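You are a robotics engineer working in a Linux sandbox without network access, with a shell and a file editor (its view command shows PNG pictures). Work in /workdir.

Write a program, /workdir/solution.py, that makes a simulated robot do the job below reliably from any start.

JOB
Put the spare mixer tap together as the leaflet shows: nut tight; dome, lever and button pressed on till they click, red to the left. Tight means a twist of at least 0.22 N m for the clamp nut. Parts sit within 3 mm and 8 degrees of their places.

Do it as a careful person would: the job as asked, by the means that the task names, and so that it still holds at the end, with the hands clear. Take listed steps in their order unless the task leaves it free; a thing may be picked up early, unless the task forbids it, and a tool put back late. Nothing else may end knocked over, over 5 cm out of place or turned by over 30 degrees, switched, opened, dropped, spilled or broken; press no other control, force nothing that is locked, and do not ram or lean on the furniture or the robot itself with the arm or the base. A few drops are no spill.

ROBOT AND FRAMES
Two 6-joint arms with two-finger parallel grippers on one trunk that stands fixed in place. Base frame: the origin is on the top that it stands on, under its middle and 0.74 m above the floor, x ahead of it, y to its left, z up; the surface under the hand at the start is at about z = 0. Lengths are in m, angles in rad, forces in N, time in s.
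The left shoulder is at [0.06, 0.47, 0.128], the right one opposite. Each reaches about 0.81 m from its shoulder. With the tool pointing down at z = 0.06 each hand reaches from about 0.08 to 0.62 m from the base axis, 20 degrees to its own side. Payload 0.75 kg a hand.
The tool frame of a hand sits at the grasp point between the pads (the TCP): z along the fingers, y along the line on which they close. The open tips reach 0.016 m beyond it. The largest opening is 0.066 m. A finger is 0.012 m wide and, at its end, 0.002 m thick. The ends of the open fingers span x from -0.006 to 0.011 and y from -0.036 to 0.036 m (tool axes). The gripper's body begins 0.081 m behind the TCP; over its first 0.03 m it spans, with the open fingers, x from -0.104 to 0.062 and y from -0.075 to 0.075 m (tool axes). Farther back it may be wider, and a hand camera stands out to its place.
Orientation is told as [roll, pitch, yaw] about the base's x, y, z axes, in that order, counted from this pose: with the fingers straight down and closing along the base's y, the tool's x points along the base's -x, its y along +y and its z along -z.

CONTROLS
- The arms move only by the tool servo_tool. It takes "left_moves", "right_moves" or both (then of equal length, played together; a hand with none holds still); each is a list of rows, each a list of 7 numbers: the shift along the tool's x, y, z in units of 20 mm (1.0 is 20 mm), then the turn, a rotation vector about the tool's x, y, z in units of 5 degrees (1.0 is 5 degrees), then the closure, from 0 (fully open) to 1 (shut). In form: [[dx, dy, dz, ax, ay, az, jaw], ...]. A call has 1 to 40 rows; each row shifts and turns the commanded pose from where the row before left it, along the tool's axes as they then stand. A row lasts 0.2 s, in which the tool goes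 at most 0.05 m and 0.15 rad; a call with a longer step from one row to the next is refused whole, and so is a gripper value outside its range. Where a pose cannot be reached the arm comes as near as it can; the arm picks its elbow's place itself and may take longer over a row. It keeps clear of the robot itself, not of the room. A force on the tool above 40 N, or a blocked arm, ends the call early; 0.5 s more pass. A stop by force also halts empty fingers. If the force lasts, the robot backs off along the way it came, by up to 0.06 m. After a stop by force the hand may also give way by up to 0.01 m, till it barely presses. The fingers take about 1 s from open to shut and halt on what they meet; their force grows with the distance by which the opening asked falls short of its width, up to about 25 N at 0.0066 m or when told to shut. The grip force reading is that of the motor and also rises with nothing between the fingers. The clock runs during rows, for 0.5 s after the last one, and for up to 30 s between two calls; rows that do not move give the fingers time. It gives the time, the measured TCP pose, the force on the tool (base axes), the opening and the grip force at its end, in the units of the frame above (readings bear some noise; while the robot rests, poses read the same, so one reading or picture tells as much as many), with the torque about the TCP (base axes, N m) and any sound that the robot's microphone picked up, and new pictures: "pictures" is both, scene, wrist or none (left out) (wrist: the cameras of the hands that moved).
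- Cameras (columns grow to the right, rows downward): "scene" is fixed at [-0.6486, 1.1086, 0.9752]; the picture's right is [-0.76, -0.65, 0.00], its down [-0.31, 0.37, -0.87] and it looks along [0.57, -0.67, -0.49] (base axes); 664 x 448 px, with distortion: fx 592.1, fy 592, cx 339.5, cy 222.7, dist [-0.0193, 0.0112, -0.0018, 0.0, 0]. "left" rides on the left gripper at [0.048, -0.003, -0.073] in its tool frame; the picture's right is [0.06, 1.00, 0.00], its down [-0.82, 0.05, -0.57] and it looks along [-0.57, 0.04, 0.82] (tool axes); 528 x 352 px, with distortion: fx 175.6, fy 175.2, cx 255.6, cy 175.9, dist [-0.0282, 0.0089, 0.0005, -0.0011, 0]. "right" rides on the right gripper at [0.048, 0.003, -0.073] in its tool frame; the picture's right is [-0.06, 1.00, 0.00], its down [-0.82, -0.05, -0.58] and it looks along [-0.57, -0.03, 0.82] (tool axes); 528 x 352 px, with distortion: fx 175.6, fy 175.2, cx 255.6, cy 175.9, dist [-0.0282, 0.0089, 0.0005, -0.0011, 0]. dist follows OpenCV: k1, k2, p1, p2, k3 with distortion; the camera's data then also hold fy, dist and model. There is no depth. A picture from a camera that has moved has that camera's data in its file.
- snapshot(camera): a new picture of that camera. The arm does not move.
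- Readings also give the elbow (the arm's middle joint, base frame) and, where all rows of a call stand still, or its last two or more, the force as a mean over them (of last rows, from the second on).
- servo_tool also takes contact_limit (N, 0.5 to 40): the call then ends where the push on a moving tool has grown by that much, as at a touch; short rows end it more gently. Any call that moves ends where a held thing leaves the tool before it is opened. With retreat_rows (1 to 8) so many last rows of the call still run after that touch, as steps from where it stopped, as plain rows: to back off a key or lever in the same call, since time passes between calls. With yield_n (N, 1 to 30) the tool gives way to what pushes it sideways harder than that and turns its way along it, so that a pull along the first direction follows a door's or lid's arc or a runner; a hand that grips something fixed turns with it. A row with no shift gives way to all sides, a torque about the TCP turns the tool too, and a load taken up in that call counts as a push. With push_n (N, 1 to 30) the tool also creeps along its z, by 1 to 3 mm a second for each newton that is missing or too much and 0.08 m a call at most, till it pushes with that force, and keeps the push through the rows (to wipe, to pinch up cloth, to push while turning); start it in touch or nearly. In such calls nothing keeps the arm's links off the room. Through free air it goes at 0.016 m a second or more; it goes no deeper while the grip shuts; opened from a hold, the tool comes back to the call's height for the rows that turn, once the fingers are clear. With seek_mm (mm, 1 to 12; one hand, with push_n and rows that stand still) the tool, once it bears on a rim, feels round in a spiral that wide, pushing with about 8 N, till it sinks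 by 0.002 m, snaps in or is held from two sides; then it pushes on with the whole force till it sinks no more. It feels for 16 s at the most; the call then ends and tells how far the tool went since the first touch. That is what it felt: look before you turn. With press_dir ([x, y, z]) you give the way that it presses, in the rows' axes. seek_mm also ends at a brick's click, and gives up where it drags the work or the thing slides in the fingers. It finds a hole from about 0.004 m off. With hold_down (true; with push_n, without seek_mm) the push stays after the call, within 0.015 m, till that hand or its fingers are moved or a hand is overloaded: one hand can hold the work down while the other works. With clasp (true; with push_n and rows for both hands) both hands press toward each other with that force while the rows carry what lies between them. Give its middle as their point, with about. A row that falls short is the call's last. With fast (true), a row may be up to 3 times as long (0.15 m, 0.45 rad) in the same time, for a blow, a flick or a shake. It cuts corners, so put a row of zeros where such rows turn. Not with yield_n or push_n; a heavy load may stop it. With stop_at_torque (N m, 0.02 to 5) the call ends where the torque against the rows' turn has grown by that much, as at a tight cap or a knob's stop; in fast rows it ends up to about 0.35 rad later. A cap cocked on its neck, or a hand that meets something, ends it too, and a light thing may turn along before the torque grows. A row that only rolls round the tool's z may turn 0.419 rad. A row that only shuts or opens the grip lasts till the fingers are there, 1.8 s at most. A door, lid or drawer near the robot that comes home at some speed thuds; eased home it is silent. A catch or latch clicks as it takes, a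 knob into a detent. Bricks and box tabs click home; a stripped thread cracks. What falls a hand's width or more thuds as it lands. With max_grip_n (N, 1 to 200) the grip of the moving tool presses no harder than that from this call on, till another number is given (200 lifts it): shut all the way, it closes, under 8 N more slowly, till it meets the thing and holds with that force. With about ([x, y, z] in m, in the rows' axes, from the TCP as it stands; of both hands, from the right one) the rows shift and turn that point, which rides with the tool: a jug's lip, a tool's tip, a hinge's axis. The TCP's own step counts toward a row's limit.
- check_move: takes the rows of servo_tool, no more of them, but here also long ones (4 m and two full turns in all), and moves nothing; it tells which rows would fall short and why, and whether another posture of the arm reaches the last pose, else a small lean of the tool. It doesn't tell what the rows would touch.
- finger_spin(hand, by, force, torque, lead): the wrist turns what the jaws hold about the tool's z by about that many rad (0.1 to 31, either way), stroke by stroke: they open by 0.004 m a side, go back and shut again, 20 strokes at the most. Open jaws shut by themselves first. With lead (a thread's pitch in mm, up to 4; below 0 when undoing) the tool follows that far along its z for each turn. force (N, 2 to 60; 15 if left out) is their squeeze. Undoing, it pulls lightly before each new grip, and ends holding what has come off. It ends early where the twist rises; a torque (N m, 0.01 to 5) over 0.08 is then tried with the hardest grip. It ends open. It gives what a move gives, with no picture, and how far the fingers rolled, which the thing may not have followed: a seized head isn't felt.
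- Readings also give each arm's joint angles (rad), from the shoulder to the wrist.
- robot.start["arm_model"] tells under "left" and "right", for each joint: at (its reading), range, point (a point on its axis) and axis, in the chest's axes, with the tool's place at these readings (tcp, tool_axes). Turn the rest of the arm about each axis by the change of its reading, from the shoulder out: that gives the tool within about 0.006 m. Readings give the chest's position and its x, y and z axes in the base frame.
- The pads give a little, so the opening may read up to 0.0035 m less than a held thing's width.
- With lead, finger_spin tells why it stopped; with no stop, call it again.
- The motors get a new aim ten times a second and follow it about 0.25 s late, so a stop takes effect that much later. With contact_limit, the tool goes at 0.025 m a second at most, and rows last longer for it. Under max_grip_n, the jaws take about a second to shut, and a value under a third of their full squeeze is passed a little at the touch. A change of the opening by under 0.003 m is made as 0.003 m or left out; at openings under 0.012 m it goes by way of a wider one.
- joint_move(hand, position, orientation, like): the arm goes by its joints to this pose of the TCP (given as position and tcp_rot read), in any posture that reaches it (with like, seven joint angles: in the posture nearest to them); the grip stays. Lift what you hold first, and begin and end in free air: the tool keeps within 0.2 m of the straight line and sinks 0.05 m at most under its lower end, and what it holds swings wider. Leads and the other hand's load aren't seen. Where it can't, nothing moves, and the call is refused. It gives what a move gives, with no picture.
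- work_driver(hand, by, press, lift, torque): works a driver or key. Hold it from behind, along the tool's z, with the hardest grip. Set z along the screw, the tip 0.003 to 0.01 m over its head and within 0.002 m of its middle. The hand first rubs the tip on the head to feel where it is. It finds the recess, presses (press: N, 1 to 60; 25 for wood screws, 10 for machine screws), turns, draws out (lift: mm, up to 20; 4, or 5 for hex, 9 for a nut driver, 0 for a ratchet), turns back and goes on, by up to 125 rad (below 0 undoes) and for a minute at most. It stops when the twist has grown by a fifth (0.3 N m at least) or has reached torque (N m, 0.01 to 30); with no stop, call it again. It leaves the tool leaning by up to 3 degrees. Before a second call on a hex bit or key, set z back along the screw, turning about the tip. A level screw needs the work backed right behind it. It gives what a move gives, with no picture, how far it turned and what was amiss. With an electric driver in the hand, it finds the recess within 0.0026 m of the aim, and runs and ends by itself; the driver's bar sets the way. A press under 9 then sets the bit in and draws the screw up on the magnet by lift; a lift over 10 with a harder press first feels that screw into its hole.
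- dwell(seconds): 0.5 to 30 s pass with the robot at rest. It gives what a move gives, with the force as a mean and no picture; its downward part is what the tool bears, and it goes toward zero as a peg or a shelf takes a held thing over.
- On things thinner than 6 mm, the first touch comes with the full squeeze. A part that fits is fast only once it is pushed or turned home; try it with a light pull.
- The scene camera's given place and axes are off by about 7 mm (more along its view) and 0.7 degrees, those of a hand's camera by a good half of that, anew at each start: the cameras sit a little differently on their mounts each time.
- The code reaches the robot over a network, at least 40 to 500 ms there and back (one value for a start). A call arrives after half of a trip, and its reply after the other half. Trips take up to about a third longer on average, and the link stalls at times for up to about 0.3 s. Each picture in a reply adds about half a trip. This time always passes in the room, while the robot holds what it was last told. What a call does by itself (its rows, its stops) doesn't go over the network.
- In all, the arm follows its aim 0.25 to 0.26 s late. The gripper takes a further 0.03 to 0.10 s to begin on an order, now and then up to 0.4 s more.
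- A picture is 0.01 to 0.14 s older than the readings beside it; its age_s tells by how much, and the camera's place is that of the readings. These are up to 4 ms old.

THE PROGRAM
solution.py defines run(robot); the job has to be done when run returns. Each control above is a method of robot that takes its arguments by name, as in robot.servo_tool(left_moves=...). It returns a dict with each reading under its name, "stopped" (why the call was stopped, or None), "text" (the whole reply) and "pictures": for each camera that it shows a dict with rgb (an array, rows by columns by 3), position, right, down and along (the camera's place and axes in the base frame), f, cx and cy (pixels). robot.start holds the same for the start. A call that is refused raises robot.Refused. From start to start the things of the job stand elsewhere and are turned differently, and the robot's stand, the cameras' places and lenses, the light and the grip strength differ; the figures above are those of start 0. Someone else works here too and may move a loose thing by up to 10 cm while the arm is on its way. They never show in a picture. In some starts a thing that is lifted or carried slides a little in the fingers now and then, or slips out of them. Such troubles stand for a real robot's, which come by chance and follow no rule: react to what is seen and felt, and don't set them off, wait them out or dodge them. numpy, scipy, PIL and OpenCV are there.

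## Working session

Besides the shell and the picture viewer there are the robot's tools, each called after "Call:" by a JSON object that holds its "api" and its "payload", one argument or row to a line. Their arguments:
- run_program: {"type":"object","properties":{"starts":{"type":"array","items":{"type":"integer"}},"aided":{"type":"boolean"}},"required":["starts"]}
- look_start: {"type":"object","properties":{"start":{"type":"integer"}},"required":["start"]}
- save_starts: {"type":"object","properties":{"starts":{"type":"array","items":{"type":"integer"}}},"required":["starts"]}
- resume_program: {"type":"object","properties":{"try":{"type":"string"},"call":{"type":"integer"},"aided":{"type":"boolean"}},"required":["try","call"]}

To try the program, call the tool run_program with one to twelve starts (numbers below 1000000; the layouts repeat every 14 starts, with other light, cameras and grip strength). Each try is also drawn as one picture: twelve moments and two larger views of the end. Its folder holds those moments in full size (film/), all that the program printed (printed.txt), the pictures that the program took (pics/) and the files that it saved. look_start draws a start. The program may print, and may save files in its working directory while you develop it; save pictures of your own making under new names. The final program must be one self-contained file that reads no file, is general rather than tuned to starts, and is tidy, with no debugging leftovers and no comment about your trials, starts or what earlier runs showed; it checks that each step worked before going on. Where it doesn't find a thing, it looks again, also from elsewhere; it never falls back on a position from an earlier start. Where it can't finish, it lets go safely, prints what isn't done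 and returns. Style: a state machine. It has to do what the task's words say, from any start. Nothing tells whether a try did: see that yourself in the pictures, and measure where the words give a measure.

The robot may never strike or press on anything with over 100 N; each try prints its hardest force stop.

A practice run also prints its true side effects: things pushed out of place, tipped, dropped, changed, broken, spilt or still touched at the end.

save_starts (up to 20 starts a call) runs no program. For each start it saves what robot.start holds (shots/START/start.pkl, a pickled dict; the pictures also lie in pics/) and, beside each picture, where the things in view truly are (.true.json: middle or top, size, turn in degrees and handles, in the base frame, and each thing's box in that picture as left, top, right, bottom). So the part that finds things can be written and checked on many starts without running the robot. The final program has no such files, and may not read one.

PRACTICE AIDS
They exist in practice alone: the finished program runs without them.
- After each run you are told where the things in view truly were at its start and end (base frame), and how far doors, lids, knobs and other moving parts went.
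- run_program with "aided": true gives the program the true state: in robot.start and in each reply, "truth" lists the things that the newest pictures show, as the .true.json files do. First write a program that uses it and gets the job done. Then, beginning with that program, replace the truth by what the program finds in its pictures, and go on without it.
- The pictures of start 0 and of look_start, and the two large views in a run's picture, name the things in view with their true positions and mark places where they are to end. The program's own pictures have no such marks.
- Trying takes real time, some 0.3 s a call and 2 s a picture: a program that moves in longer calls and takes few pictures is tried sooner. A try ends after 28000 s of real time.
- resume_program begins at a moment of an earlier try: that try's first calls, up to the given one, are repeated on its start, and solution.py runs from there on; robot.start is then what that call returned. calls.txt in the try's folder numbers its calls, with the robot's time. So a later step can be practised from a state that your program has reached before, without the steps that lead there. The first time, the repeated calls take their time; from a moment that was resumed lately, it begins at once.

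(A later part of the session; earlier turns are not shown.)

```bash
cd /workdir && cat src/h_parts.py src/e_hand.py src/e_move.py
```

```text
# ---------------------------------------------------------------- the parts, in the leaflet's order

ANY_GRIP = tuple((angle, 0.0) for angle in np.radians(np.arange(0, 360, 15)))
ON_FLATS = tuple((angle, 0.0) for angle in np.radians([0, 90, 180, 270]))
ALONG_ARM = ((0.0, 0.0), (np.pi, 0.0))
ACROSS_HANDLE = tuple((np.radians(side + skew), abs(skew) / 300) for side in (90, -90) for skew in range(-30, 31, 10))


@dataclass(frozen=True)
class Part:
    name: str
    shape: Shape
    score: float            # the least match that counts as a sighting
    side: int               # 1 if it is laid out on the left, -1 on the right
    height: float
    rim: float              # height of its foot where it has to be in line with the tap,
    rest: float             # where it is let go,
    seat: float             # and on the finished tap
    hold: float             # height on it at which it is gripped,
    depth: float            # how far the fingertips reach below that,
    width: float            # and the opening in the grip
    press: tuple            # the opening with which the fingertips press it down, and the height on it where they do
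    grips: tuple = ANY_GRIP     # headings of the tool in the part's frame, each with a cost
    force: float = 200
    aside: float = 0.0      # distance of the grip from its axis
    pad: float = 0.0        # height of the pad that it is laid out on
    keyed: bool = False     # goes on in one direction only
    clicks: bool = False


PARTS = [
    Part("base seal", SEAL, 1.0, 1, 4, 108, 107, 32, 2, 4.5, 5, (46, 4), force=15, aside=24, pad=8),
    Part("chrome plinth", PLINTH, 0.88, -1, 10, 108, 36, 36, 7, 2, 54.7, (46, 10)),
    Part("lower bearing ring", RING, 1.0, 1, 5, 108, 46, 46, 2.5, 4.5, 52, (46, 5), force=15, pad=8),
    Part("swivel spout", SPOUT, 0.8, 1, 40, 108, 51, 51, 36, 3, 52.5, (46, 40), ALONG_ARM),
    Part("upper bearing ring", RING, 1.0, 1, 5, 108, 91, 91, 2.5, 4.5, 52, (46, 5), force=15, pad=8),
    Part("cartridge", CARTRIDGE, 0.68, -1, 64, 108, 84, 74, 56, 4, 7.9, (17, 50), ON_FLATS, keyed=True),
    Part("clamp nut", NUT, 0.9, -1, 16, 113, 102, 97.3, 10, 4, 48, (36, 16)),
    Part("chrome dome", DOME, 0.76, -1, 22, 114, 101, 100, 8, 3, 55.4, (29, 22), clicks=True),
    Part("lever", LEVER, 0.85, -1, 28, 138, 124.5, 123.5, 10, 5, 42.8, (24, 23), ACROSS_HANDLE, keyed=True, clicks=True),
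    Part("index button", BUTTON, 0.95, 1, 11, 152, 147, 146, 7, 2, 23, (6, 11), keyed=True, clicks=True),
]
NUT_PITCH, NUT_TORQUE = 1.5, 0.3
SPOUT_DROOP = pose(axes=rotation([0.025, 0, 0]))        # on the tap, under the weight of its arm
MARGIN = 28.0       # between the top of the tap and what passes over it


def hanging(low, tilt):
    """The pose on the tap of a ring that has caught on the rim, with its low side toward a heading."""
    middle = (20.7 - 21.2 * np.cos(tilt)) * heading(low) + UP * (BODY_TOP - 21 * np.sin(tilt))
    return pose(middle, rotation(tilt * np.cross(UP, heading(low))))


# ---------------------------------------------------------------- the table

class Bench:
    """The trays, the tap as far as it is built, and the one piece that is being worked on."""

    def __init__(self, belief):
        self.belief = belief
        self.trays = [Thing(belief, paint + " tray", tray(paint), 0.6) for paint in ("green", "yellow")]
        self.tap = Thing(belief, "tap body", BODY, 0.8)
        self.piece = Thing(belief, None, None, None)
        self.landmarks = self.trays + [self.tap]
        self.things = self.landmarks + [self.piece]
        self.seated = []        # each part on the tap, with its pose there

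    def take_up(self, part):
        self.piece.forget()
        self.piece.name, self.piece.shape, self.piece.score = part.name, part.shape, part.score

    def restack(self, seated):
        """Gives the tap the shape that it has with these parts on it."""
        shapes = [part.shape.moved(frame) for part, frame in seated]
        self.tap.shape = replace(sum(shapes, BODY), paints=[BODY.paints[-1], shapes[-1].paints[0]]) if shapes else BODY
        self.tap.score = 0.5 if shapes else 0.8

    def clearance(self):
        """The height at which fingertips and loads pass over the tap."""
        tops = [BODY_TOP] + [frame[2, 3] + part.height for part, frame in self.seated]
        return max(tops) + MARGIN

    def on_axis(self, height):
        return placed(self.tap.pose(), UP * height)

    def floor(self, points):
        """The height of what lies under each point."""
        heights = np.zeros(len(points))
        for thing, size, top in zip(self.landmarks, [(97, 137), (97, 137), (90, 70)], [TRAY_FLOOR, TRAY_FLOOR, BOARD_TOP]):
            if thing.known:
                heights[(np.abs(placed(inverse(thing.pose()), points)[:, :2]) < size).all(1)] = top
        return heights

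    def behind_tap(self, points, eye, margin):
        back = inverse(self.tap.pose())
        return any(replace(tube, inner=0).hides(placed(back, points), placed(back, eye), margin).any()
                   for tube in self.tap.shape.tubes)

    def leaves_room(self, tool):
        """Whether an open gripper in this pose keeps off the tap."""
        corners = np.array([(4, 36, 10), (4, 44, -5), (-10, 51, -25), (15, 51, -25), (-104, 75, -81), (62, 75, -81)])
        hull = placed(tool, np.vstack([corners, corners * [1, -1, 1], corners[4:] * [1, 0, 1]]))
        return not self.behind_tap(hull, tool[:3, 3] + UP * 1000, 6)

    def slips(self, thing):
        """How a thing may have moved unnoticed: a little, and a lot."""
        if thing.parent is self.tap:
            return doubt(0, 1.5, 0.005, 0.06), doubt(1.5, 5, 0.12, 0.15)
        if thing.parent:
            return doubt(1.5, 1.5, 0.05, 0.05), doubt(4, 4, 0.15, 0.15)
        return doubt(4, 0, 0, 0.05), doubt(8, 4, 0.2, 0.12) if thing is self.piece else doubt(10, 0, 0, 0.12)

    def update(self, shot):
        """Follows all things in a picture.  Returns for each whether it was found, or None if it was out of view."""
        found = dict.fromkeys(self.things)
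        for thing in self.things:
            if thing.known and np.linalg.norm(thing.pose()[:3, 3] - shot.hand.camera()[:3, 3]) < 480:
                least = 0.55 if thing in self.trays or thing.shape is SEAL or thing.shape is RING else 0.45
                share = follow(thing, shot, self.things, least, self.slips(thing))
                found[thing] = None if share is None else share >= least
        return found

    def spot(self, thing, shot, pad=0.0):
        """Searches a picture for a thing.  Returns whether it was found."""
        is_piece = thing is self.piece
        saved, base = self.belief.save(), thing.base

        def floor(points):
            return self.floor(points) + pad if is_piece else np.zeros(len(points))

        for score, frame in search(thing.shape, shot, floor, np.array([340.0, 0, 0]), 500):
            if score < thing.score or is_piece and self.behind_tap(frame[None, :3, 3], shot.hand.camera()[:3, 3], 3):
                continue
            sight(thing, shot, frame, doubt(0, 0.3 + 0.6 * pad, 0.003))
            if (track(thing, shot, self.things, 0.55) or 0) >= 0.55:
                return True
            self.belief.restore(saved)
            thing.base = base
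        return False

    def spot_on_tap(self, part, shot, turn):
        """Searches a picture for the piece at any height on the tap.  Returns whether it was found."""
        piece, saved, fits = self.piece, self.belief.save(), []
        paint = Shape([], part.shape.tubes, part.shape.paints[:1])
        frames = [pose(UP * height) for height in np.arange(part.seat, part.rim + 4, 4)]
        if part.pad:
            frames += [hanging(low * np.pi / 4, tilt) for low in range(8) for tilt in (0.22, 0.42)]
        for frame in frames:
            self.belief.restore(saved)
            sigmas = doubt(2, 2, 0.07, 0.15) if frame[2, 3] > part.rim - 10 else doubt(0.5, 2, 0.04, 0.15)
            piece.put(frame @ turned(turn), sigmas, self.tap)
            share = track(piece, shot, self.things, 0) or 0
            hidden = Shape([], self.tap.shape.tubes, []).moved(inverse(piece.local()))
            if piece.local()[2, 3] > part.seat - 2.5:
                fits.append((share + match(paint + hidden, shot, piece.pose(), np.zeros((1, 3)))[0], piece.base, self.belief.save()))
        score, piece.base, best = max(fits, key=lambda fit: fit[0], default=(0, None, saved))
        self.belief.restore(best if score > 0.75 else saved)
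        if score <= 0.75:
            piece.forget()
        return score

    def survey(self, shot):
        """Follows the landmarks in a picture, and searches it for those that are not where they were."""
        found = self.update(shot)
        for thing in self.landmarks:
            if found[thing] is False or not thing.known:
                found[thing] = self.spot(thing, shot)
        return found


# ---------------------------------------------------------------- choosing a grip

def grip_pose(part, frame, axes):
    """The tool's pose that holds a part with the middle of the pads' ends."""
    point = placed(frame, UP * part.hold) - part.aside * unit(np.cross(frame[:3, 2], heading(tool_yaw(axes))))
    return pose(point - axes @ [3, 0, 16.5 - part.depth], axes)


def swing_to_front(tap, turn):
    """How far a spout with this turn on the tap has to swing, never by way of the far side."""
    front = wrap(yaw_of(tap) + np.pi / 2)
    return front - wrap(front + turn)


def best_turn(hand, bench, part, held, bend):
    """The cost and the turn on the tap that suit an arm which holds a part so; None if it reaches none."""
    tap = bench.tap.pose()
    roll = tool_yaw(tap @ inverse(held)) - hand.outward(tap[:3, 3])
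    turns = np.zeros(1) if part.keyed else np.r_[0, np.radians(np.arange(-60, 61, 20)) - roll]
    costs = 0.15 * np.abs(wrap(roll + turns))
    if part.shape is SPOUT:
        nozzle = tap[0, 3] + 150 * np.sin(yaw_of(tap) + turns)
        costs += 0.1 * np.abs(swing_to_front(tap, turns)) + 0.2 * (turns != 0) + np.maximum(nozzle - max(nozzle[0], 460), 0) / 50
    for cost, turn in sorted(zip(costs, turns)):
        if hand.reaches(*(tap @ pose(UP * z) @ turned(turn) @ inverse(held) for z in (bench.clearance(), part.rest)), bend=bend):
            return cost, turn
    return None


def best_grip(hand, bench, part, grips, favoured=0.0):
    """The cost and the tool's axes of the best grip on the piece, or None.  favoured is a roll of the wrist."""
    frame = bench.piece.pose()
    upright, outward = pose(frame[:3, 3]) @ turned(yaw_of(frame)), hand.outward(frame[:3, 3])
    options = [(lean + cost + 0.05 * abs(wrap(yaw_of(frame) + angle - outward - favoured)), angle, lean)
               for lean in LEANS for angle, cost in grips]
    best, short = None, set()
    for cost, angle, lean in sorted(options):
        if best and cost > best[0] - 0.01:
            break
        axes = tool_axes(yaw_of(frame) + angle, lean)
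        tool = grip_pose(part, upright, axes)
        if lean in short or not (bench.leaves_room(tool) and hand.reaches(tool, raised(tool, bench.clearance()))):
            continue
        turn = best_turn(hand, bench, part, inverse(tool) @ upright, 0.63)
        if turn is None and not part.keyed:
            short.add(lean)
        if turn and (best is None or cost + turn[0] < best[0]):
            best = cost + turn[0], axes
    return best


# ---------------------------------------------------------------- arms

JOINTS = [0, 1, 3, 4, 5, 6]
WIDEST = 66.0
LEANS = np.radians(np.arange(0, 41, 5))


class Chain:
    """An arm as its readings tell it."""

    def __init__(self, start, side):
        model, chest = start["arm_model"][side], np.array(start["chest position"])
        self.rest = np.array(model["at"])[JOINTS]
        self.points = 1000 * (np.array(model["point"])[JOINTS] + chest)
        self.axes = unit(np.array(model["axis"])[JOINTS])
        self.tool = pose(1000 * (model["tcp"] + chest), Rotation.from_matrix(np.transpose(model["tool_axes"])).as_matrix())
        self.limits = np.array(model["range"])[JOINTS] + [0.12, -0.12]
        self.limits[2, 0] = 0.42

    def forward(self, joints):
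        """The tool's pose, and a point on each joint's axis with that axis."""
        turn, shift, points, axes = np.eye(3), np.zeros(3), [], []
        for point, axis, angle in zip(self.points, self.axes, joints - self.rest):
            point, axis = turn @ point + shift, turn @ axis
            step = rotation(axis * angle)
            turn, shift = step @ turn, step @ (shift - point) + point
            points.append(point)
            axes.append(axis)
        return pose(shift, turn) @ self.tool, np.array(points), np.array(axes)

    def solve(self, goal, joints):
        """Joint angles near the given ones that bring the tool to the goal, or None."""
        scale = np.array([1, 1, 1, 300, 300, 300])
        for _ in range(40):
            tool, points, axes = self.forward(joints)
            error = difference(goal, tool) * scale
            if np.abs(error).max() < 1e-3:
                return joints
            jacobian = np.vstack([np.cross(axes, tool[:3, 3] - points).T, 300 * axes.T])
            step = np.linalg.solve(jacobian.T @ jacobian + np.eye(6), jacobian.T @ error)
            joints = joints + step * min(1, 0.4 / np.abs(step).max())
        return None

    def loads(self, joints):
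        """A rough measure, in N m, of the arm's weight on each joint."""
        tool, points, axes = self.forward(joints)
        middles = (points[1] + points[2]) / 2, (points[2] + points[4]) / 2, (points[4] + tool[:3, 3]) / 2
        return sum(0.0085 * (np.cross(UP, middle - points) * axes).sum(1) * (np.arange(6) <= last)
                   for middle, last in zip(middles, (1, 2, 5)))


class Arm:
    """Where a hand and its camera truly are."""

    WANDER = np.array([0.8, 0.8, 0.8, 0.004, 0.004, 0.004])

    def __init__(self, start, side, belief):
        self.side, self.belief = side, belief
        self.sign = 1 if side == "left" else -1
        self.chain = Chain(start, side)
        self.offset, self.sag = belief.add([0.03] * 6), belief.add([0.012] * 6)
        self.stand, self.wander = belief.add(doubt(3, 3, 0.006, 0.006)), belief.add(self.WANDER)
        self.mounting = belief.add([4, 3, 4.5, 0.004, 0.004, 0.004])
        s = self.sign
        axes = np.transpose([(0.0599 * s, 0.9982, 0), (-0.8167, 0.0489 * s, -0.575), (-0.5739, 0.0346 * s, 0.8182)])
        self.drawn_mount = pose((47.6, -2.8 * s, -73.5), Rotation.from_matrix(axes).as_matrix())
        self.joints = self.chain.rest
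        self.read(start)

    def read(self, reply):
        axes = Rotation.from_euler("xyz", reply[self.side + "_tcp_rot"]).as_matrix() @ FINGERS_DOWN
        self.reading = pose(1000 * np.array(reply[self.side + "_position"]), axes)
        self.opening = 1000 * reply[self.side + "_grip_width"]
        coarse = np.array(reply[self.side + "_joint angles"])[JOINTS]
        joints = self.chain.solve(self.reading, coarse)
        joints = coarse if joints is None else joints
        self.belief.fade(self.wander, np.exp(-np.linalg.norm(joints - self.joints) / 1.5 - 0.002), self.WANDER)
        self.joints, self.loads = joints, self.chain.loads(joints)

    def bent(self, joints, loads):
        return joints + self.belief.mean[self.offset] + self.belief.mean[self.sag] * loads

    def footing(self):
        shoulder = pose(self.chain.points[1])
        return shoulder @ nudge(self.belief.mean[self.stand]) @ inverse(shoulder)

    def pose(self):
        tool = self.chain.forward(self.bent(self.joints, self.loads))[0]
        return self.footing() @ tool @ nudge(self.belief.mean[self.wander])

    def jacobian(self):
        _, points, axes = self.chain.forward(self.bent(self.joints, self.loads))
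        result = np.zeros((6, Belief.SIZE))
        result[:, self.offset] = np.vstack([np.cross(points, axes).T, axes.T])
        result[:, self.sag] = result[:, self.offset] * self.loads
        result[:, self.stand] = twist_map(pose(self.chain.points[1]))
        result[:, self.wander] = twist_map(self.pose())
        return result

    def mount(self):
        error = self.belief.mean[self.mounting]
        return pose(self.drawn_mount[:3, 3] + error[:3], rotation(error[3:]) @ self.drawn_mount[:3, :3])

    def camera(self):
        return self.pose() @ self.mount()

    def camera_jacobian(self):
        result = self.jacobian()
        result[:, self.mounting] = twist_map(self.pose() @ pose(self.mount()[:3, 3]))
        return result

    def joints_for(self, goal, joints):
        """The readings, near the given ones, at which the tool is truly at the goal; None if out of reach."""
        wanted = inverse(self.footing()) @ goal @ inverse(nudge(self.belief.mean[self.wander]))
        bent = self.chain.solve(wanted, joints)
        if bent is None:
            return None
        joints = bent
        for _ in range(3):
            joints = joints + bent - self.bent(joints, self.chain.loads(joints))
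        inside = (joints > self.chain.limits[:, 0]) & (joints < self.chain.limits[:, 1])
        return joints if inside.all() else None

    def outward(self, point):
        """The heading from the shoulder to a point."""
        return np.arctan2(*(point - self.chain.points[1])[1::-1])

    def posture(self, goal):
        """As joints_for, from any posture."""
        outward = self.outward(goal[:3, 3])
        seed = np.array([-self.sign * outward, 0.1, 1.6, 0, 1.4, self.sign * wrap(tool_yaw(goal) - outward)])
        return self.joints_for(goal, seed)

    def reaches(self, *goals, bend=0.55):
        """Whether all these poses can be taken with this bend left in the elbow."""
        return all(joints is not None and joints[2] > bend for joints in map(self.posture, goals))

    def stance(self, point, yaw=None):
        """The most upright pose in reach that has the fingertips at a point, or None."""
        yaw = self.outward(point) if yaw is None else yaw
        return next((tool for tool in (tips_at(point, tool_axes(yaw, lean)) for lean in LEANS) if self.reaches(tool)), None)


class Trouble(Exception):
    """A step did not go as planned."""


class Hand(Arm):
    """Moves an arm in true places, making up for the friction in its joints."""

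    def __init__(self, robot, side, belief):
        super().__init__(robot.start, side, belief)
        self.robot = robot
        self.command = self.reading     # where the last row left the commanded pose
        self.slack = self.joints        # the command under which the joints rest without strain
        self.gap = WIDEST               # the opening that is asked of the fingers
        self.clicks = 0

    def send(self, commands, **options):
        """Plays commanded joint angles as rows.  Returns the last reply."""
        rows, ends, last = [], [], self.command
        for command in commands:
            step = difference(self.chain.forward(command)[0], last)
            count = int(max(np.linalg.norm(step[:3]) / 45, np.linalg.norm(step[3:]) / 0.14)) + 1
            for _ in range(count):
                back = last[:3, :3].T / count
                rows.append(np.r_[back @ step[:3] / 20, np.degrees(back @ step[3:]) / 5, 1 - self.gap / WIDEST].tolist())
                last = pose(last[:3, 3] + step[:3] / count, rotation(step[3:] / count) @ last[:3, :3])
                ends.append(last)
        for first in range(0, len(rows), 40):
            reply = self.robot.servo_tool(**{self.side + "_moves": rows[first:first + 40]}, **options)
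            self.read(reply)
            self.command = ends[first:first + 40][-1]
            self.clicks += "snap" in str(reply.get("heard"))
            if "now the measured" in reply["text"]:
                self.command, self.slack = self.reading, self.joints + self.friction(self.joints)[0]
            if reply["stopped"]:
                break
        return reply

    def shot(self):
        return Shot(self, self.send([self.slack], pictures="wrist")["pictures"][self.side])

    def grip(self, gap, force=200):
        self.gap = min(gap, WIDEST)
        self.send([self.slack], max_grip_n=force)

    def path(self, start, end, pace):
        """Joint angles along a straight line, in steps of about pace that start and end gently."""
        first, last = self.chain.forward(start)[0][:3, 3], self.chain.forward(end)[0][:3, 3]
        count = int(1.3 * max(np.linalg.norm(last - first) / pace, np.abs(end - start).max() / 0.13)) + 1
        shares = np.arange(1, count + 1) / count
        path = []
        for share in (shares + 0.5 - 0.5 * np.cos(np.pi * shares)) / 2:
            between = start + share * (end - start)
            joints = self.chain.solve(pose(first + share * (last - first), self.chain.forward(between)[0][:3, :3]), between)
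            path.append(between if joints is None or joints[2] < 0.35 else joints)
        return path

    def friction(self, joints):
        """The middle and half the width of the band in which a command leaves each joint at rest."""
        _, shoulder, elbow = self.chain.loads(joints)[:3]
        return (np.array([0, 11 - 2.35 * shoulder, 22 - 6.8 * elbow, 0, 0, 0]) / 1000,
                np.array([2.2, 7.5 + 1.6 * abs(shoulder), 7, 3.5, 3.5, 3.5]) / 1000)

    def move(self, *goals, pace=30.0, onward=False, **options):
        """Takes the tool through true poses to within a few mm.  Returns whether a force or a torque stopped it.

        An onward move keeps the strain that the last one left, and may meet something."""
        path = [self.joints]
        for goal in goals:
            joints = None if goal is None else self.posture(goal)
            if joints is None:
                raise Trouble(f"a place is out of the {self.side} hand's reach")
            path += self.path(path[-1], joints, pace)
        strain = onward * (self.slack - self.joints - self.friction(self.joints)[0])
        commands, ahead = [], np.zeros(6)
        for before, joints in zip(path, path[1:]):
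            (middle, half), step = self.friction(joints), joints - before
            ahead = ahead + (np.sign(step) * half - ahead) * (1 - np.exp(-np.abs(step) / 0.003))
            commands.append(joints + middle + strain + ahead)
        self.slack = path[-1] + middle + strain
        stopped = self.send(commands + [commands[-1], self.slack], **options)["stopped"]
        if stopped and (not onward or "left the tool" in stopped):
            raise Trouble(stopped)
        return bool(stopped)

    def is_at(self, goal, aside, leeway):
        error = difference(goal, self.pose())
        return np.hypot(error[0], error[1]) < aside and abs(error[2]) < leeway

    def home_in(self, goal, leeway, aside=1.1, tries=5):
        """Repeats short moves till the tool is less than a leeway over or under a goal, and less than aside from it."""
        for _ in range(tries):
            self.move(goal, pace=4, onward=True)
            if self.is_at(goal, aside, leeway):
                break

    def lead(self):
        """How far the command lies below the tool.  Each mm of it presses with about 0.7 N."""
        return self.chain.forward(self.joints + self.friction(self.joints)[0])[0][2, 3] - self.command[2, 3]

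    def sink(self, goal_at, height, end, lead, stride=4.0):
        """Goes down through goal_at(height) to the end, a click, or till it presses with that lead.  Returns the height."""
        clicks, step = self.clicks, stride
        for _ in range(30):
            wanted = max(end, height - step)
            stopped = self.move(goal_at(wanted), pace=0.75 * stride, onward=True)
            height = wanted + self.pose()[2, 3] - goal_at(wanted)[2, 3]
            if stopped or self.clicks > clicks or self.lead() > lead or height < end + 1:
                break
            step = stride if height > wanted + 2 else 12
        return height
```

```bash
cd /workdir && cat src/a_geom.py src/b_shapes.py src/c_shot.py
```

```text
"""Puts the spare mixer tap together.

The hand cameras follow the outlines of the parts.  One Kalman filter holds where the parts are and how far
each arm truly is from its readings, and all moves are planned in these true places.  A state machine takes
part after part through: find, pick, line up, put on, fasten, check.

Lengths are in mm and angles in rad; poses are 4 x 4 matrices.  In a part's own frame z is up, the origin
is the middle of its foot, and the front of the tap lies toward -y.
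"""
from dataclasses import dataclass, field, replace
from enum import Enum, auto
from functools import cached_property

import cv2
import numpy as np
from scipy.spatial.transform import Rotation


# ---------------------------------------------------------------- geometry

UP = np.array([0.0, 0.0, 1.0])
FINGERS_DOWN = np.diag([-1.0, 1.0, -1.0])
TIPS = np.array([4.0, 0.0, 17.0])       # the point between the fingertips, in the tool's frame


def rotation(vector):
    return cv2.Rodrigues(np.array(vector, float))[0]


def rotation_vector(matrix):
    return Rotation.from_matrix(matrix).as_rotvec()


def pose(position=(0, 0, 0), axes=np.eye(3)):
    result = np.eye(4)
    result[:3, :3], result[:3, 3] = axes, position
    return result


def turned(yaw):
    return pose(axes=rotation(UP * yaw))


def raised(frame, height):
    return pose(UP * height) @ frame


def nudge(step):
    """The pose of a small shift and turn, given as six numbers."""
    return pose(step[:3], rotation(step[3:]))


def difference(goal, frame):
    """The shift and turn, in base axes, that lead from a frame to a goal."""
    return np.r_[goal[:3, 3] - frame[:3, 3], rotation_vector(goal[:3, :3] @ frame[:3, :3].T)]


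def inverse(frame):
    return pose(-frame[:3, :3].T @ frame[:3, 3], frame[:3, :3].T)


def placed(frame, points):
    return np.asarray(points, float) @ frame[:3, :3].T + frame[:3, 3]


def twist_map(frame):
    """Maps a nudge of a frame to a twist about the base's origin."""
    result = np.zeros((6, 6))
    result[:3, :3] = result[3:, 3:] = frame[:3, :3]
    result[:3, 3:] = np.cross(frame[:3, 3], frame[:3, :3].T).T
    return result


def yaw_of(frame):
    return np.arctan2(frame[1, 0] - frame[0, 1], frame[0, 0] + frame[1, 1])


def tilt_of(frame):
    return np.arccos(np.clip(frame[2, 2], -1, 1))


def wrap(angle):
    return (angle + np.pi) % (2 * np.pi) - np.pi


def heading(yaw):
    return np.array([np.cos(yaw), np.sin(yaw), 0.0])


def unit(vectors):
    return vectors / (np.linalg.norm(vectors, axis=-1, keepdims=True) + 1e-12)


def tool_axes(yaw, lean):
    """Fingers down, leaning their tips toward the heading yaw and closing across it."""
    return rotation(UP * yaw) @ rotation([0, -lean, 0]) @ FINGERS_DOWN


def tool_yaw(tool):
    return np.arctan2(-tool[0, 1], tool[1, 1])


def tips_at(point, axes):
    return pose(point - axes @ TIPS, axes)


# ---------------------------------------------------------------- shapes

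@dataclass
class Edge:
    """Points on an edge or on a stroke of paint.  Seen from outside, the material lies to the left of the tangents."""
    points: np.ndarray
    tangents: np.ndarray
    look: str
    facing: np.ndarray = None       # if given, a point counts only where this vector is toward the eye

    def moved(self, frame):
        turn = frame[:3, :3].T
        return Edge(placed(frame, self.points), self.tangents @ turn, self.look,
                    None if self.facing is None else self.facing @ turn)

    @property
    def round(self):
        radii = np.hypot(*self.points[:, :2].T)
        return np.ptp(radii) < 3 and np.hypot(*self.points[:, :2].mean(0)) < 0.3 * radii.mean()


@dataclass
class Tube:
    """A solid round its frame's z.  It hides what is behind it; with a look, its flanks are edges."""
    inner: float
    outer: float
    bottom: float
    top: float
    look: str = None
    frame: np.ndarray = field(default_factory=pose)

    def moved(self, frame):
        return replace(self, frame=frame @ self.frame)

    @property
    def round(self):
        return np.hypot(*self.frame[:2, 3]) < 3

    def flanks(self, eye):
        eye = placed(inverse(self.frame), eye)
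        distance = np.hypot(eye[0], eye[1])
        if self.look is None or distance < self.outer + 2:
            return []
        toward, half = np.arctan2(eye[1], eye[0]), np.arccos(self.outer / distance)
        edges = []
        for side in (-1, 1):
            foot = self.outer * heading(toward + side * half)
            ends = placed(self.frame, [foot + UP * self.bottom, foot + UP * self.top][::side])
            edges.append(line(*ends, self.look))
        return edges

    def hides(self, points, eye, margin):
        back = inverse(self.frame)
        points = placed(back, points)
        rays = placed(back, eye) - points + 1e-9
        a = (self.bottom - margin - points[:, 2]) / rays[:, 2]
        b = (self.top + margin - points[:, 2]) / rays[:, 2]
        enter, leave = np.maximum(np.minimum(a, b), 0), np.minimum(np.maximum(a, b), 1)
        nearest = np.clip(-(points[:, :2] * rays[:, :2]).sum(1) / (rays[:, :2] ** 2).sum(1), enter, leave)
        radii = [np.linalg.norm(points[:, :2] + t[:, None] * rays[:, :2], axis=1) for t in (nearest, enter, leave)]
        return (leave > enter) & (radii[0] < self.outer + margin) & (np.maximum(*radii[1:]) > self.inner - margin)


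@dataclass
class Shape:
    edges: list
    tubes: list
    paints: list

    def __add__(self, other):
        return Shape(self.edges + other.edges, self.tubes + other.tubes, self.paints + other.paints)

    def moved(self, frame):
        return Shape(*([item.moved(frame) for item in items] for items in (self.edges, self.tubes, self.paints)))

    def core(self):
        """What looks the same however the shape is turned."""
        return Shape(*([item for item in items if item.round] for items in (self.edges, self.tubes, self.paints)))

    def visible(self, edges, eye):
        """Points, tangents, looks and edge numbers of what an eye in the shape's frame can see of some edges."""
        points = np.vstack([edge.points for edge in edges])
        number = np.repeat(np.arange(len(edges)), [len(edge.points) for edge in edges])
        seen = np.concatenate([np.ones(len(edge.points), bool) if edge.facing is None
                               else (edge.facing * (eye - edge.points)).sum(1) > 0 for edge in edges])
        for tube in self.tubes:
            seen &= ~tube.hides(points, eye, -0.3)
        looks = np.array([edge.look for edge in edges])[number]
        return points[seen], np.vstack([edge.tangents for edge in edges])[seen], looks[seen], number[seen]

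    def outline(self, eye):
        return self.visible(self.edges + [edge for tube in self.tubes for edge in tube.flanks(eye)], eye)


def circle(radius, z, look, side=0, gap=0.0):
    """A negative radius makes a hole's edge.  side 1 keeps the near half and -1 the far half; gap leaves the front out."""
    count = int(np.clip(1.7 * abs(radius), 20, 44))
    angles = (np.arange(count) + 0.5) * 2 * np.pi / count
    angles = angles[np.abs(wrap(angles + np.pi / 2)) > gap]
    outward = np.c_[np.cos(angles), np.sin(angles), 0 * angles]
    return Edge(abs(radius) * outward + UP * z, np.sign(radius) * np.cross(UP, outward), look,
                side * outward if side else None)


def line(start, end, look, facing=None):
    start, end = np.array(start, float), np.array(end, float)
    count = int(np.clip(np.linalg.norm(end - start) / 3, 3, 22))
    share = (np.arange(count)[:, None] + 1) / (count + 1)
    return Edge(start + share * (end - start), np.tile(unit(end - start), (count, 1)), look,
                None if facing is None else np.tile(facing, (count, 1)))


def polyline(corners, look, facing=None):
    return [line(start, end, look, facing) for start, end in zip(corners, corners[1:])]


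def rectangle(half_x, half_y, z, look, side=0, corner=0.0):
    edges = []
    for quarter in range(4):
        outward, along = heading(quarter * np.pi / 2), heading((quarter + 1) * np.pi / 2)
        out, half = (half_y, half_x - corner) if quarter % 2 else (half_x, half_y - corner)
        middle = out * outward + UP * z
        edges.append(line(middle - half * along, middle + half * along, look, side * outward if side else None))
    return edges


def bar(radius, start, end, look=None):
    """A round bar that lies in the plane x = 0."""
    along = unit(np.subtract(end, start))
    axes = np.column_stack([[1, 0, 0], np.cross(along, [1, 0, 0]), along])
    return Tube(0, radius, 0, np.linalg.norm(np.subtract(end, start)), look, pose(start, axes))


def tray(paint):
    return Shape(rectangle(99.2, 139.2, 11, "hue", -1, 15) + rectangle(96.9, 136.9, 1.5, "hue", 1, 15), [],
                 [circle(90, TRAY_FLOOR, paint), circle(20, TRAY_FLOOR, paint),
                  *rectangle(91, 131, TRAY_FLOOR, paint), *rectangle(108, 148, 5, "not " + paint)])


TRAY_FLOOR, BOARD_TOP, BODY_TOP = 4.0, 30.0, 108.0

BODY = Shape([circle(20.8, 106.3, "any", -1, gap=0.25), circle(-18.05, BODY_TOP, "any", gap=0.25),
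              circle(20.7, 31.2, "any"), circle(20.6, 55.5, "line"), circle(20.6, 83.6, "line"),
              line([3.5, -20.5, 88], [3.5, -20.5, 106], "any"), line([-3.5, -20.5, 88], [-3.5, -20.5, 106], "any"),
              *rectangle(89.7, 69.7, BOARD_TOP, "any")],
             [Tube(18.05, 20.7, BOARD_TOP, 106.5, "any")],
             [circle(20.7, 45, "brass", 1), circle(20.7, 70, "brass", 1), circle(20.7, 95, "brass", 1),
              line([-32, -57, BOARD_TOP], [32, -57, BOARD_TOP], "ink")])
SEAL = Shape([circle(27.6, 4, "dark", -1), circle(27.6, 0, "dark", 1), circle(-21.2, 4, "dark", 1), circle(-21.2, 0, "dark", -1)],
             [Tube(21.2, 27.5, 0, 4)], [circle(24.4, 4, "black"), circle(14, 4, "green wood")])
PLINTH = Shape([circle(27.6, 10, "any"), circle(-21.4, 10, "any")], [Tube(21.5, 27.5, 0, 10)],
               [circle(24.5, 10, "chrome"), circle(10, 0, "yellow brass wood")])
RING = Shape([circle(26.4, 5, "light", -1), circle(26.4, 0, "any", 1), circle(-21.55, 5, "light"), circle(-21.55, 0, "any", -1)],
             [Tube(21.65, 26.3, 0, 5)], [circle(23.8, 5, "white"), circle(14, 5, "green wood")])
SPOUT = Shape([circle(26.4, 40, "any"), circle(-21.1, 40, "any"), circle(26.4, 0, "any", 1),
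               circle(11.1, 54, "any").moved(pose((0, -139.5, 0)))],
              [Tube(21.1, 26.4, 0, 40, "any"), bar(7.4, (0, -32, 22.4), (0, -126, 45.7), "any"),
               Tube(0, 11, 22, 54, frame=pose((0, -139.5, 0)))],
              [circle(23.8, 40, "chrome"), circle(38, 0, "not grey white"), line((0, -40, 32), (0, -124, 53), "chrome")])
CARTRIDGE = Shape([circle(17.4, 37, "blue"), circle(17.2, 1, "blue", 1), circle(12, 50, "light"),
                   circle(-12, 37, "blue", 1), *rectangle(4.4, 4.4, 64, "light"),
                   *polyline([(-2.8, -19.5, 36), (-2.8, -19.5, 17), (2.8, -19.5, 17), (2.8, -19.5, 36)], "light", (0, -1, 0))],
                  [Tube(0, 17.2, 0, 37, "blue"), Tube(0, 12, 37, 50), Tube(0, 4.4, 50, 64)],
                  [circle(14.7, 37, "blue"), circle(17.2, 9, "blue", 1), circle(8.5, 50, "grey white"),
                   line((0, -19.5, 18), (0, -19.5, 35), "grey white", (0, -1, 0))])
NUT = Shape([circle(24.1, 16, "any", -1), circle(-12.4, 16, "any"), circle(27.2, 0, "any", 1)],
            [Tube(12.5, 24, 0, 16), Tube(12.5, 27, 0, 3)], [circle(16, 16, "brass glare yellow"), circle(22, 16, "brass glare yellow"), circle(33, 0, "yellow green wood")])
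DOME = Shape([circle(-12.5, 22, "any"), circle(28.2, 14, "any")], [Tube(12.7, 28, 0, 14), Tube(12.7, 18, 14, 21)],
             [circle(16, 21.5, "chrome"), circle(23, 18.5, "chrome"), circle(36, 0, "not grey white")])
LEVER = Shape([circle(7.1, 27.5, "light"), circle(21.4, 18.3, "any", gap=0.5), circle(18, 23, "any"),
               *polyline([(-7.7, -25, 18.5), (-7.7, -86, 26.8), (7.7, -86, 26.8), (7.7, -25, 18.5)], "any")],
              [Tube(0, 21.4, 0, 18.3), Tube(0, 18, 18.3, 23), Tube(0, 7, 23, 27.5)],
              [circle(3.5, 27.5, "white"), circle(13, 23, "chrome"), circle(34, 0, "not grey white"),
               line((0, -28, 19), (0, -82, 26), "chrome")])
BUTTON = Shape([circle(9.9, 11, "dark"), circle(11.9, 10, "light", -1), line([0, 9, 11], [0, -9, 11], "blue")],
               [Tube(0, 11.9, 0, 10)],
               [circle(6, 11, "red blue"), line((-5, -7, 11), (-5, 7, 11), "red"), line((5, -7, 11), (5, 7, 11), "blue")])
# ---------------------------------------------------------------- pictures

# The edge of a finger as a hand camera sees it: tool axes, with y counted from the pad's face.
FINGER = np.array([(15.23, 17.79, -20.0), (8.03, 0.42, 17.5), (-1.67, -0.12, 16.07), (-22.8, 5.77, -41.92)])
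# Colours as log(green / red), log(blue / green) and log(brightness), and how much each of the three varies.
PAINTS = {"green": ((0.16, -0.24, 4.9), (0.09, 0.12, 0.5)), "yellow": ((-0.14, -0.66, 5.2), (0.07, 0.12, 0.4)),
          "wood": ((-0.25, -0.40, 5.1), (0.07, 0.08, 0.4)), "brass": ((-0.42, -0.95, 4.9), (0.16, 0.28, 0.5)),
          "white": ((-0.02, -0.09, 5.35), (0.07, 0.08, 0.2)), "grey": ((-0.10, -0.18, 4.8), (0.08, 0.1, 0.35)),
          "black": ((-0.06, -0.12, 3.8), (0.14, 0.14, 0.35)), "red": ((-0.90, -0.12, 5.1), (0.28, 0.15, 0.5)),
          "blue": ((0.24, 0.36, 4.9), (0.16, 0.18, 0.6)), "glare": ((-0.04, -0.33, 5.5), (0.06, 0.16, 0.07))}
STEP = 0.5      # pixels between the samples of a profile across an edge


def finger_corners(opening):
    right = FINGER + [0, opening / 2, 0]
    return right, (right * [1, -1, 1])[::-1]


def sample(image, spots):
    spots = spots.astype(np.float32)
    return cv2.remap(image, spots[..., 0], spots[..., 1], cv2.INTER_LINEAR, borderMode=cv2.BORDER_REPLICATE)


class Shot:
    """One picture of a hand camera."""

    def __init__(self, hand, picture):
        self.hand = hand
        self.rgb = picture["rgb"]
        self.focal = np.array([picture["f"], picture["fy"]]) * 0.994
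        self.middle = np.array([picture["cx"], picture["cy"]])
        self.distortion = picture["dist"]
        self.image = cv2.GaussianBlur(self.rgb.astype(np.float32), (0, 0), 0.7)
        logs = np.log(self.image + 12)
        self.hue = 150 * (logs - logs.mean(2, keepdims=True))
        self.maps = {}

    def pixels(self, points):
        """Where points, given in the camera's frame, appear."""
        depth = np.maximum(points[..., 2], 1.0)
        x, y = points[..., 0] / depth, points[..., 1] / depth
        square = np.minimum(x * x + y * y, 6)
        k1, k2, p1, p2, _ = self.distortion
        gain = 1 + k1 * square + k2 * square * square
        bent = np.stack([x * gain + 2 * p1 * x * y + p2 * (square + 2 * x * x),
                         y * gain + 2 * p2 * x * y + p1 * (square + 2 * y * y)], -1)
        return bent * self.focal + self.middle

    @cached_property
    def free(self):
        """Mask of the pixels that show neither the fingers nor the picture's border."""
        mask = np.ones(self.rgb.shape[:2], np.uint8)
        for corners in finger_corners(self.hand.opening):
            a, b, c, d = self.pixels(placed(inverse(self.hand.mount()), corners))
            wedge = [b, c, c + 600 * unit(d - c), b + 600 * unit(a - b)]
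            cv2.fillConvexPoly(mask, np.round(wedge).astype(np.int32), 0)
        return cv2.erode(mask, np.ones((7, 7), np.uint8), borderValue=0)

    def shows(self, spots):
        index = np.clip(np.round(spots), 0, np.array(self.free.shape[::-1]) - 1).astype(int)
        return self.free[index[..., 1], index[..., 0]] > 0

    @cached_property
    def grain(self):
        """The doubled direction of the edge at each pixel, as a vector that is shorter than 1 for a faint one."""
        logs = np.log(self.image + 12)
        dx, dy = (cv2.Sobel(logs, -1, *order, scale=1 / 8) for order in ((1, 0), (0, 1)))
        xx, xy, yy = (dx * dx).sum(2), (dx * dy).sum(2), (dy * dy).sum(2)
        return cv2.GaussianBlur(np.dstack([yy - xx, -2 * xy]) * (self.free / (xx + yy + 0.04 ** 2))[..., None], (0, 0), 0.6)

    @cached_property
    def chances(self):
        """For each paint, the chance that a pixel shows it."""
        logs = np.log(self.rgb.astype(np.float32) + 8)
        colour = np.dstack([np.diff(cv2.GaussianBlur(logs, (0, 0), 0.5)), logs.max(2)])
        odds = {paint: (1 + (((colour - mean) / spread) ** 2).sum(2) / 6) ** -4.5 / np.prod(spread)
                for paint, (mean, spread) in PAINTS.items()}
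        total = sum(odds.values())
        chances = {paint: np.float32(odd / total) for paint, odd in odds.items()}
        chances["chrome"] = chances["grey"] + 0.7 * (chances["white"] + chances["black"])
        light = logs.mean(2)
        strokes = cv2.morphologyEx(cv2.GaussianBlur(light, (0, 0), 0.5), cv2.MORPH_BLACKHAT, np.ones((7, 7)))
        chances["ink"] = np.minimum(cv2.dilate(strokes, np.ones((5, 5))) / 0.35, 1)
        return chances

    def evidence(self, look):
        """From -1 to 1, how well each pixel agrees with a look such as "red blue" or "not green"."""
        if look not in self.maps:
            agrees = 2 * sum(self.chances[word] for word in look.split() if word != "not") - 1
            self.maps[look] = self.free * (-agrees if look.startswith("not") else agrees)
        return self.maps[look]

    def profiles(self, spots, inward, looks, reach):
        """How strong an edge of the wanted look is, from -reach to reach pixels across each spot."""
        offsets = np.arange(-reach - 2, reach + 2 + STEP / 2, STEP)
        across = spots[:, None] + offsets[:, None] * inward[:, None]
        along = inward[:, None, ::-1] * [1, -1]
        colour, hue = (sum(sample(image, across + k * along) for k in (-1, 0, 1)) / 3
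                       for image in (self.image, self.hue))
        rise, hue_rise = ((values[:, 6:-2] - values[:, 2:-6]) / 2 for values in (colour, hue))
        size, light = np.linalg.norm(rise, axis=2), colour.sum(2) / 1.7
        agrees = {"any": True, "light": rise[..., 1:].sum(2) > 0, "dark": rise.sum(2) < 0,
                  "blue": hue_rise[..., 2] > hue_rise[..., 0]}
        strength = {look: size * sign for look, sign in agrees.items()}
        strength["hue"] = np.linalg.norm(hue_rise, axis=2)
        strength["line"] = np.maximum(np.minimum(light[:, :-8], light[:, 8:]) - light[:, 4:-4], 0)
        return np.array([strength[look][row] for row, look in enumerate(looks)])


def nearest_peaks(profiles, expected, width):
    """Offset and strength of the edge that each profile has near the expected offset."""
    before, here, after = profiles[:, :-2], profiles[:, 1:-1], profiles[:, 2:]
    offsets = (np.arange(here.shape[1]) - (here.shape[1] - 1) / 2) * STEP
    offsets = offsets + STEP * np.clip(0.5 * (after - before) / (2 * here - before - after + 1e-6), -1, 1)
    here = here * ((here >= before) & (here > after))
    best = (np.sqrt(here) * np.exp(-0.5 * ((offsets - expected[:, None]) / width) ** 2)).argmax(1)
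    rows = np.arange(len(profiles))
    return offsets[rows, best], here[rows, best]


def best_guess(profiles, jacobian, covariance):
    """The likely step that brings most points of an outline onto edges, by a random search that narrows."""
    random = np.random.default_rng(0)
    values, vectors = np.linalg.eigh(covariance)
    root = vectors * np.sqrt(np.maximum(values, 0))
    motion = (jacobian @ root / STEP).astype(np.float32)
    crest = profiles / (profiles + 8)
    crest = (crest - cv2.GaussianBlur(crest, (25, 1), 6)).astype(np.float32)
    values, vectors = np.linalg.eigh(motion.T @ motion / len(motion))
    guesses = 1.3 * random.normal(size=(2400, 6))
    rows = np.arange(len(profiles))
    for blur in (3.0, 2.0, 1.2, 0.8):
        table = cv2.GaussianBlur(crest, (13, 1), blur)
        columns = np.clip(guesses @ motion.T + table.shape[1] / 2, 0, table.shape[1] - 1).astype(int)
        score = table[rows, columns].sum(1) - 0.12 * (guesses ** 2).sum(1)
        best = guesses[np.argsort(-score)[:40]]
        spread = vectors * np.minimum(0.6 * blur / np.sqrt(np.maximum(values, 1e-9)), 0.15 * blur)
        guesses = np.vstack([best, np.repeat(best, 30, 0) + random.normal(size=(1200, 6)) @ spread.T])
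    return root @ best[0]
```

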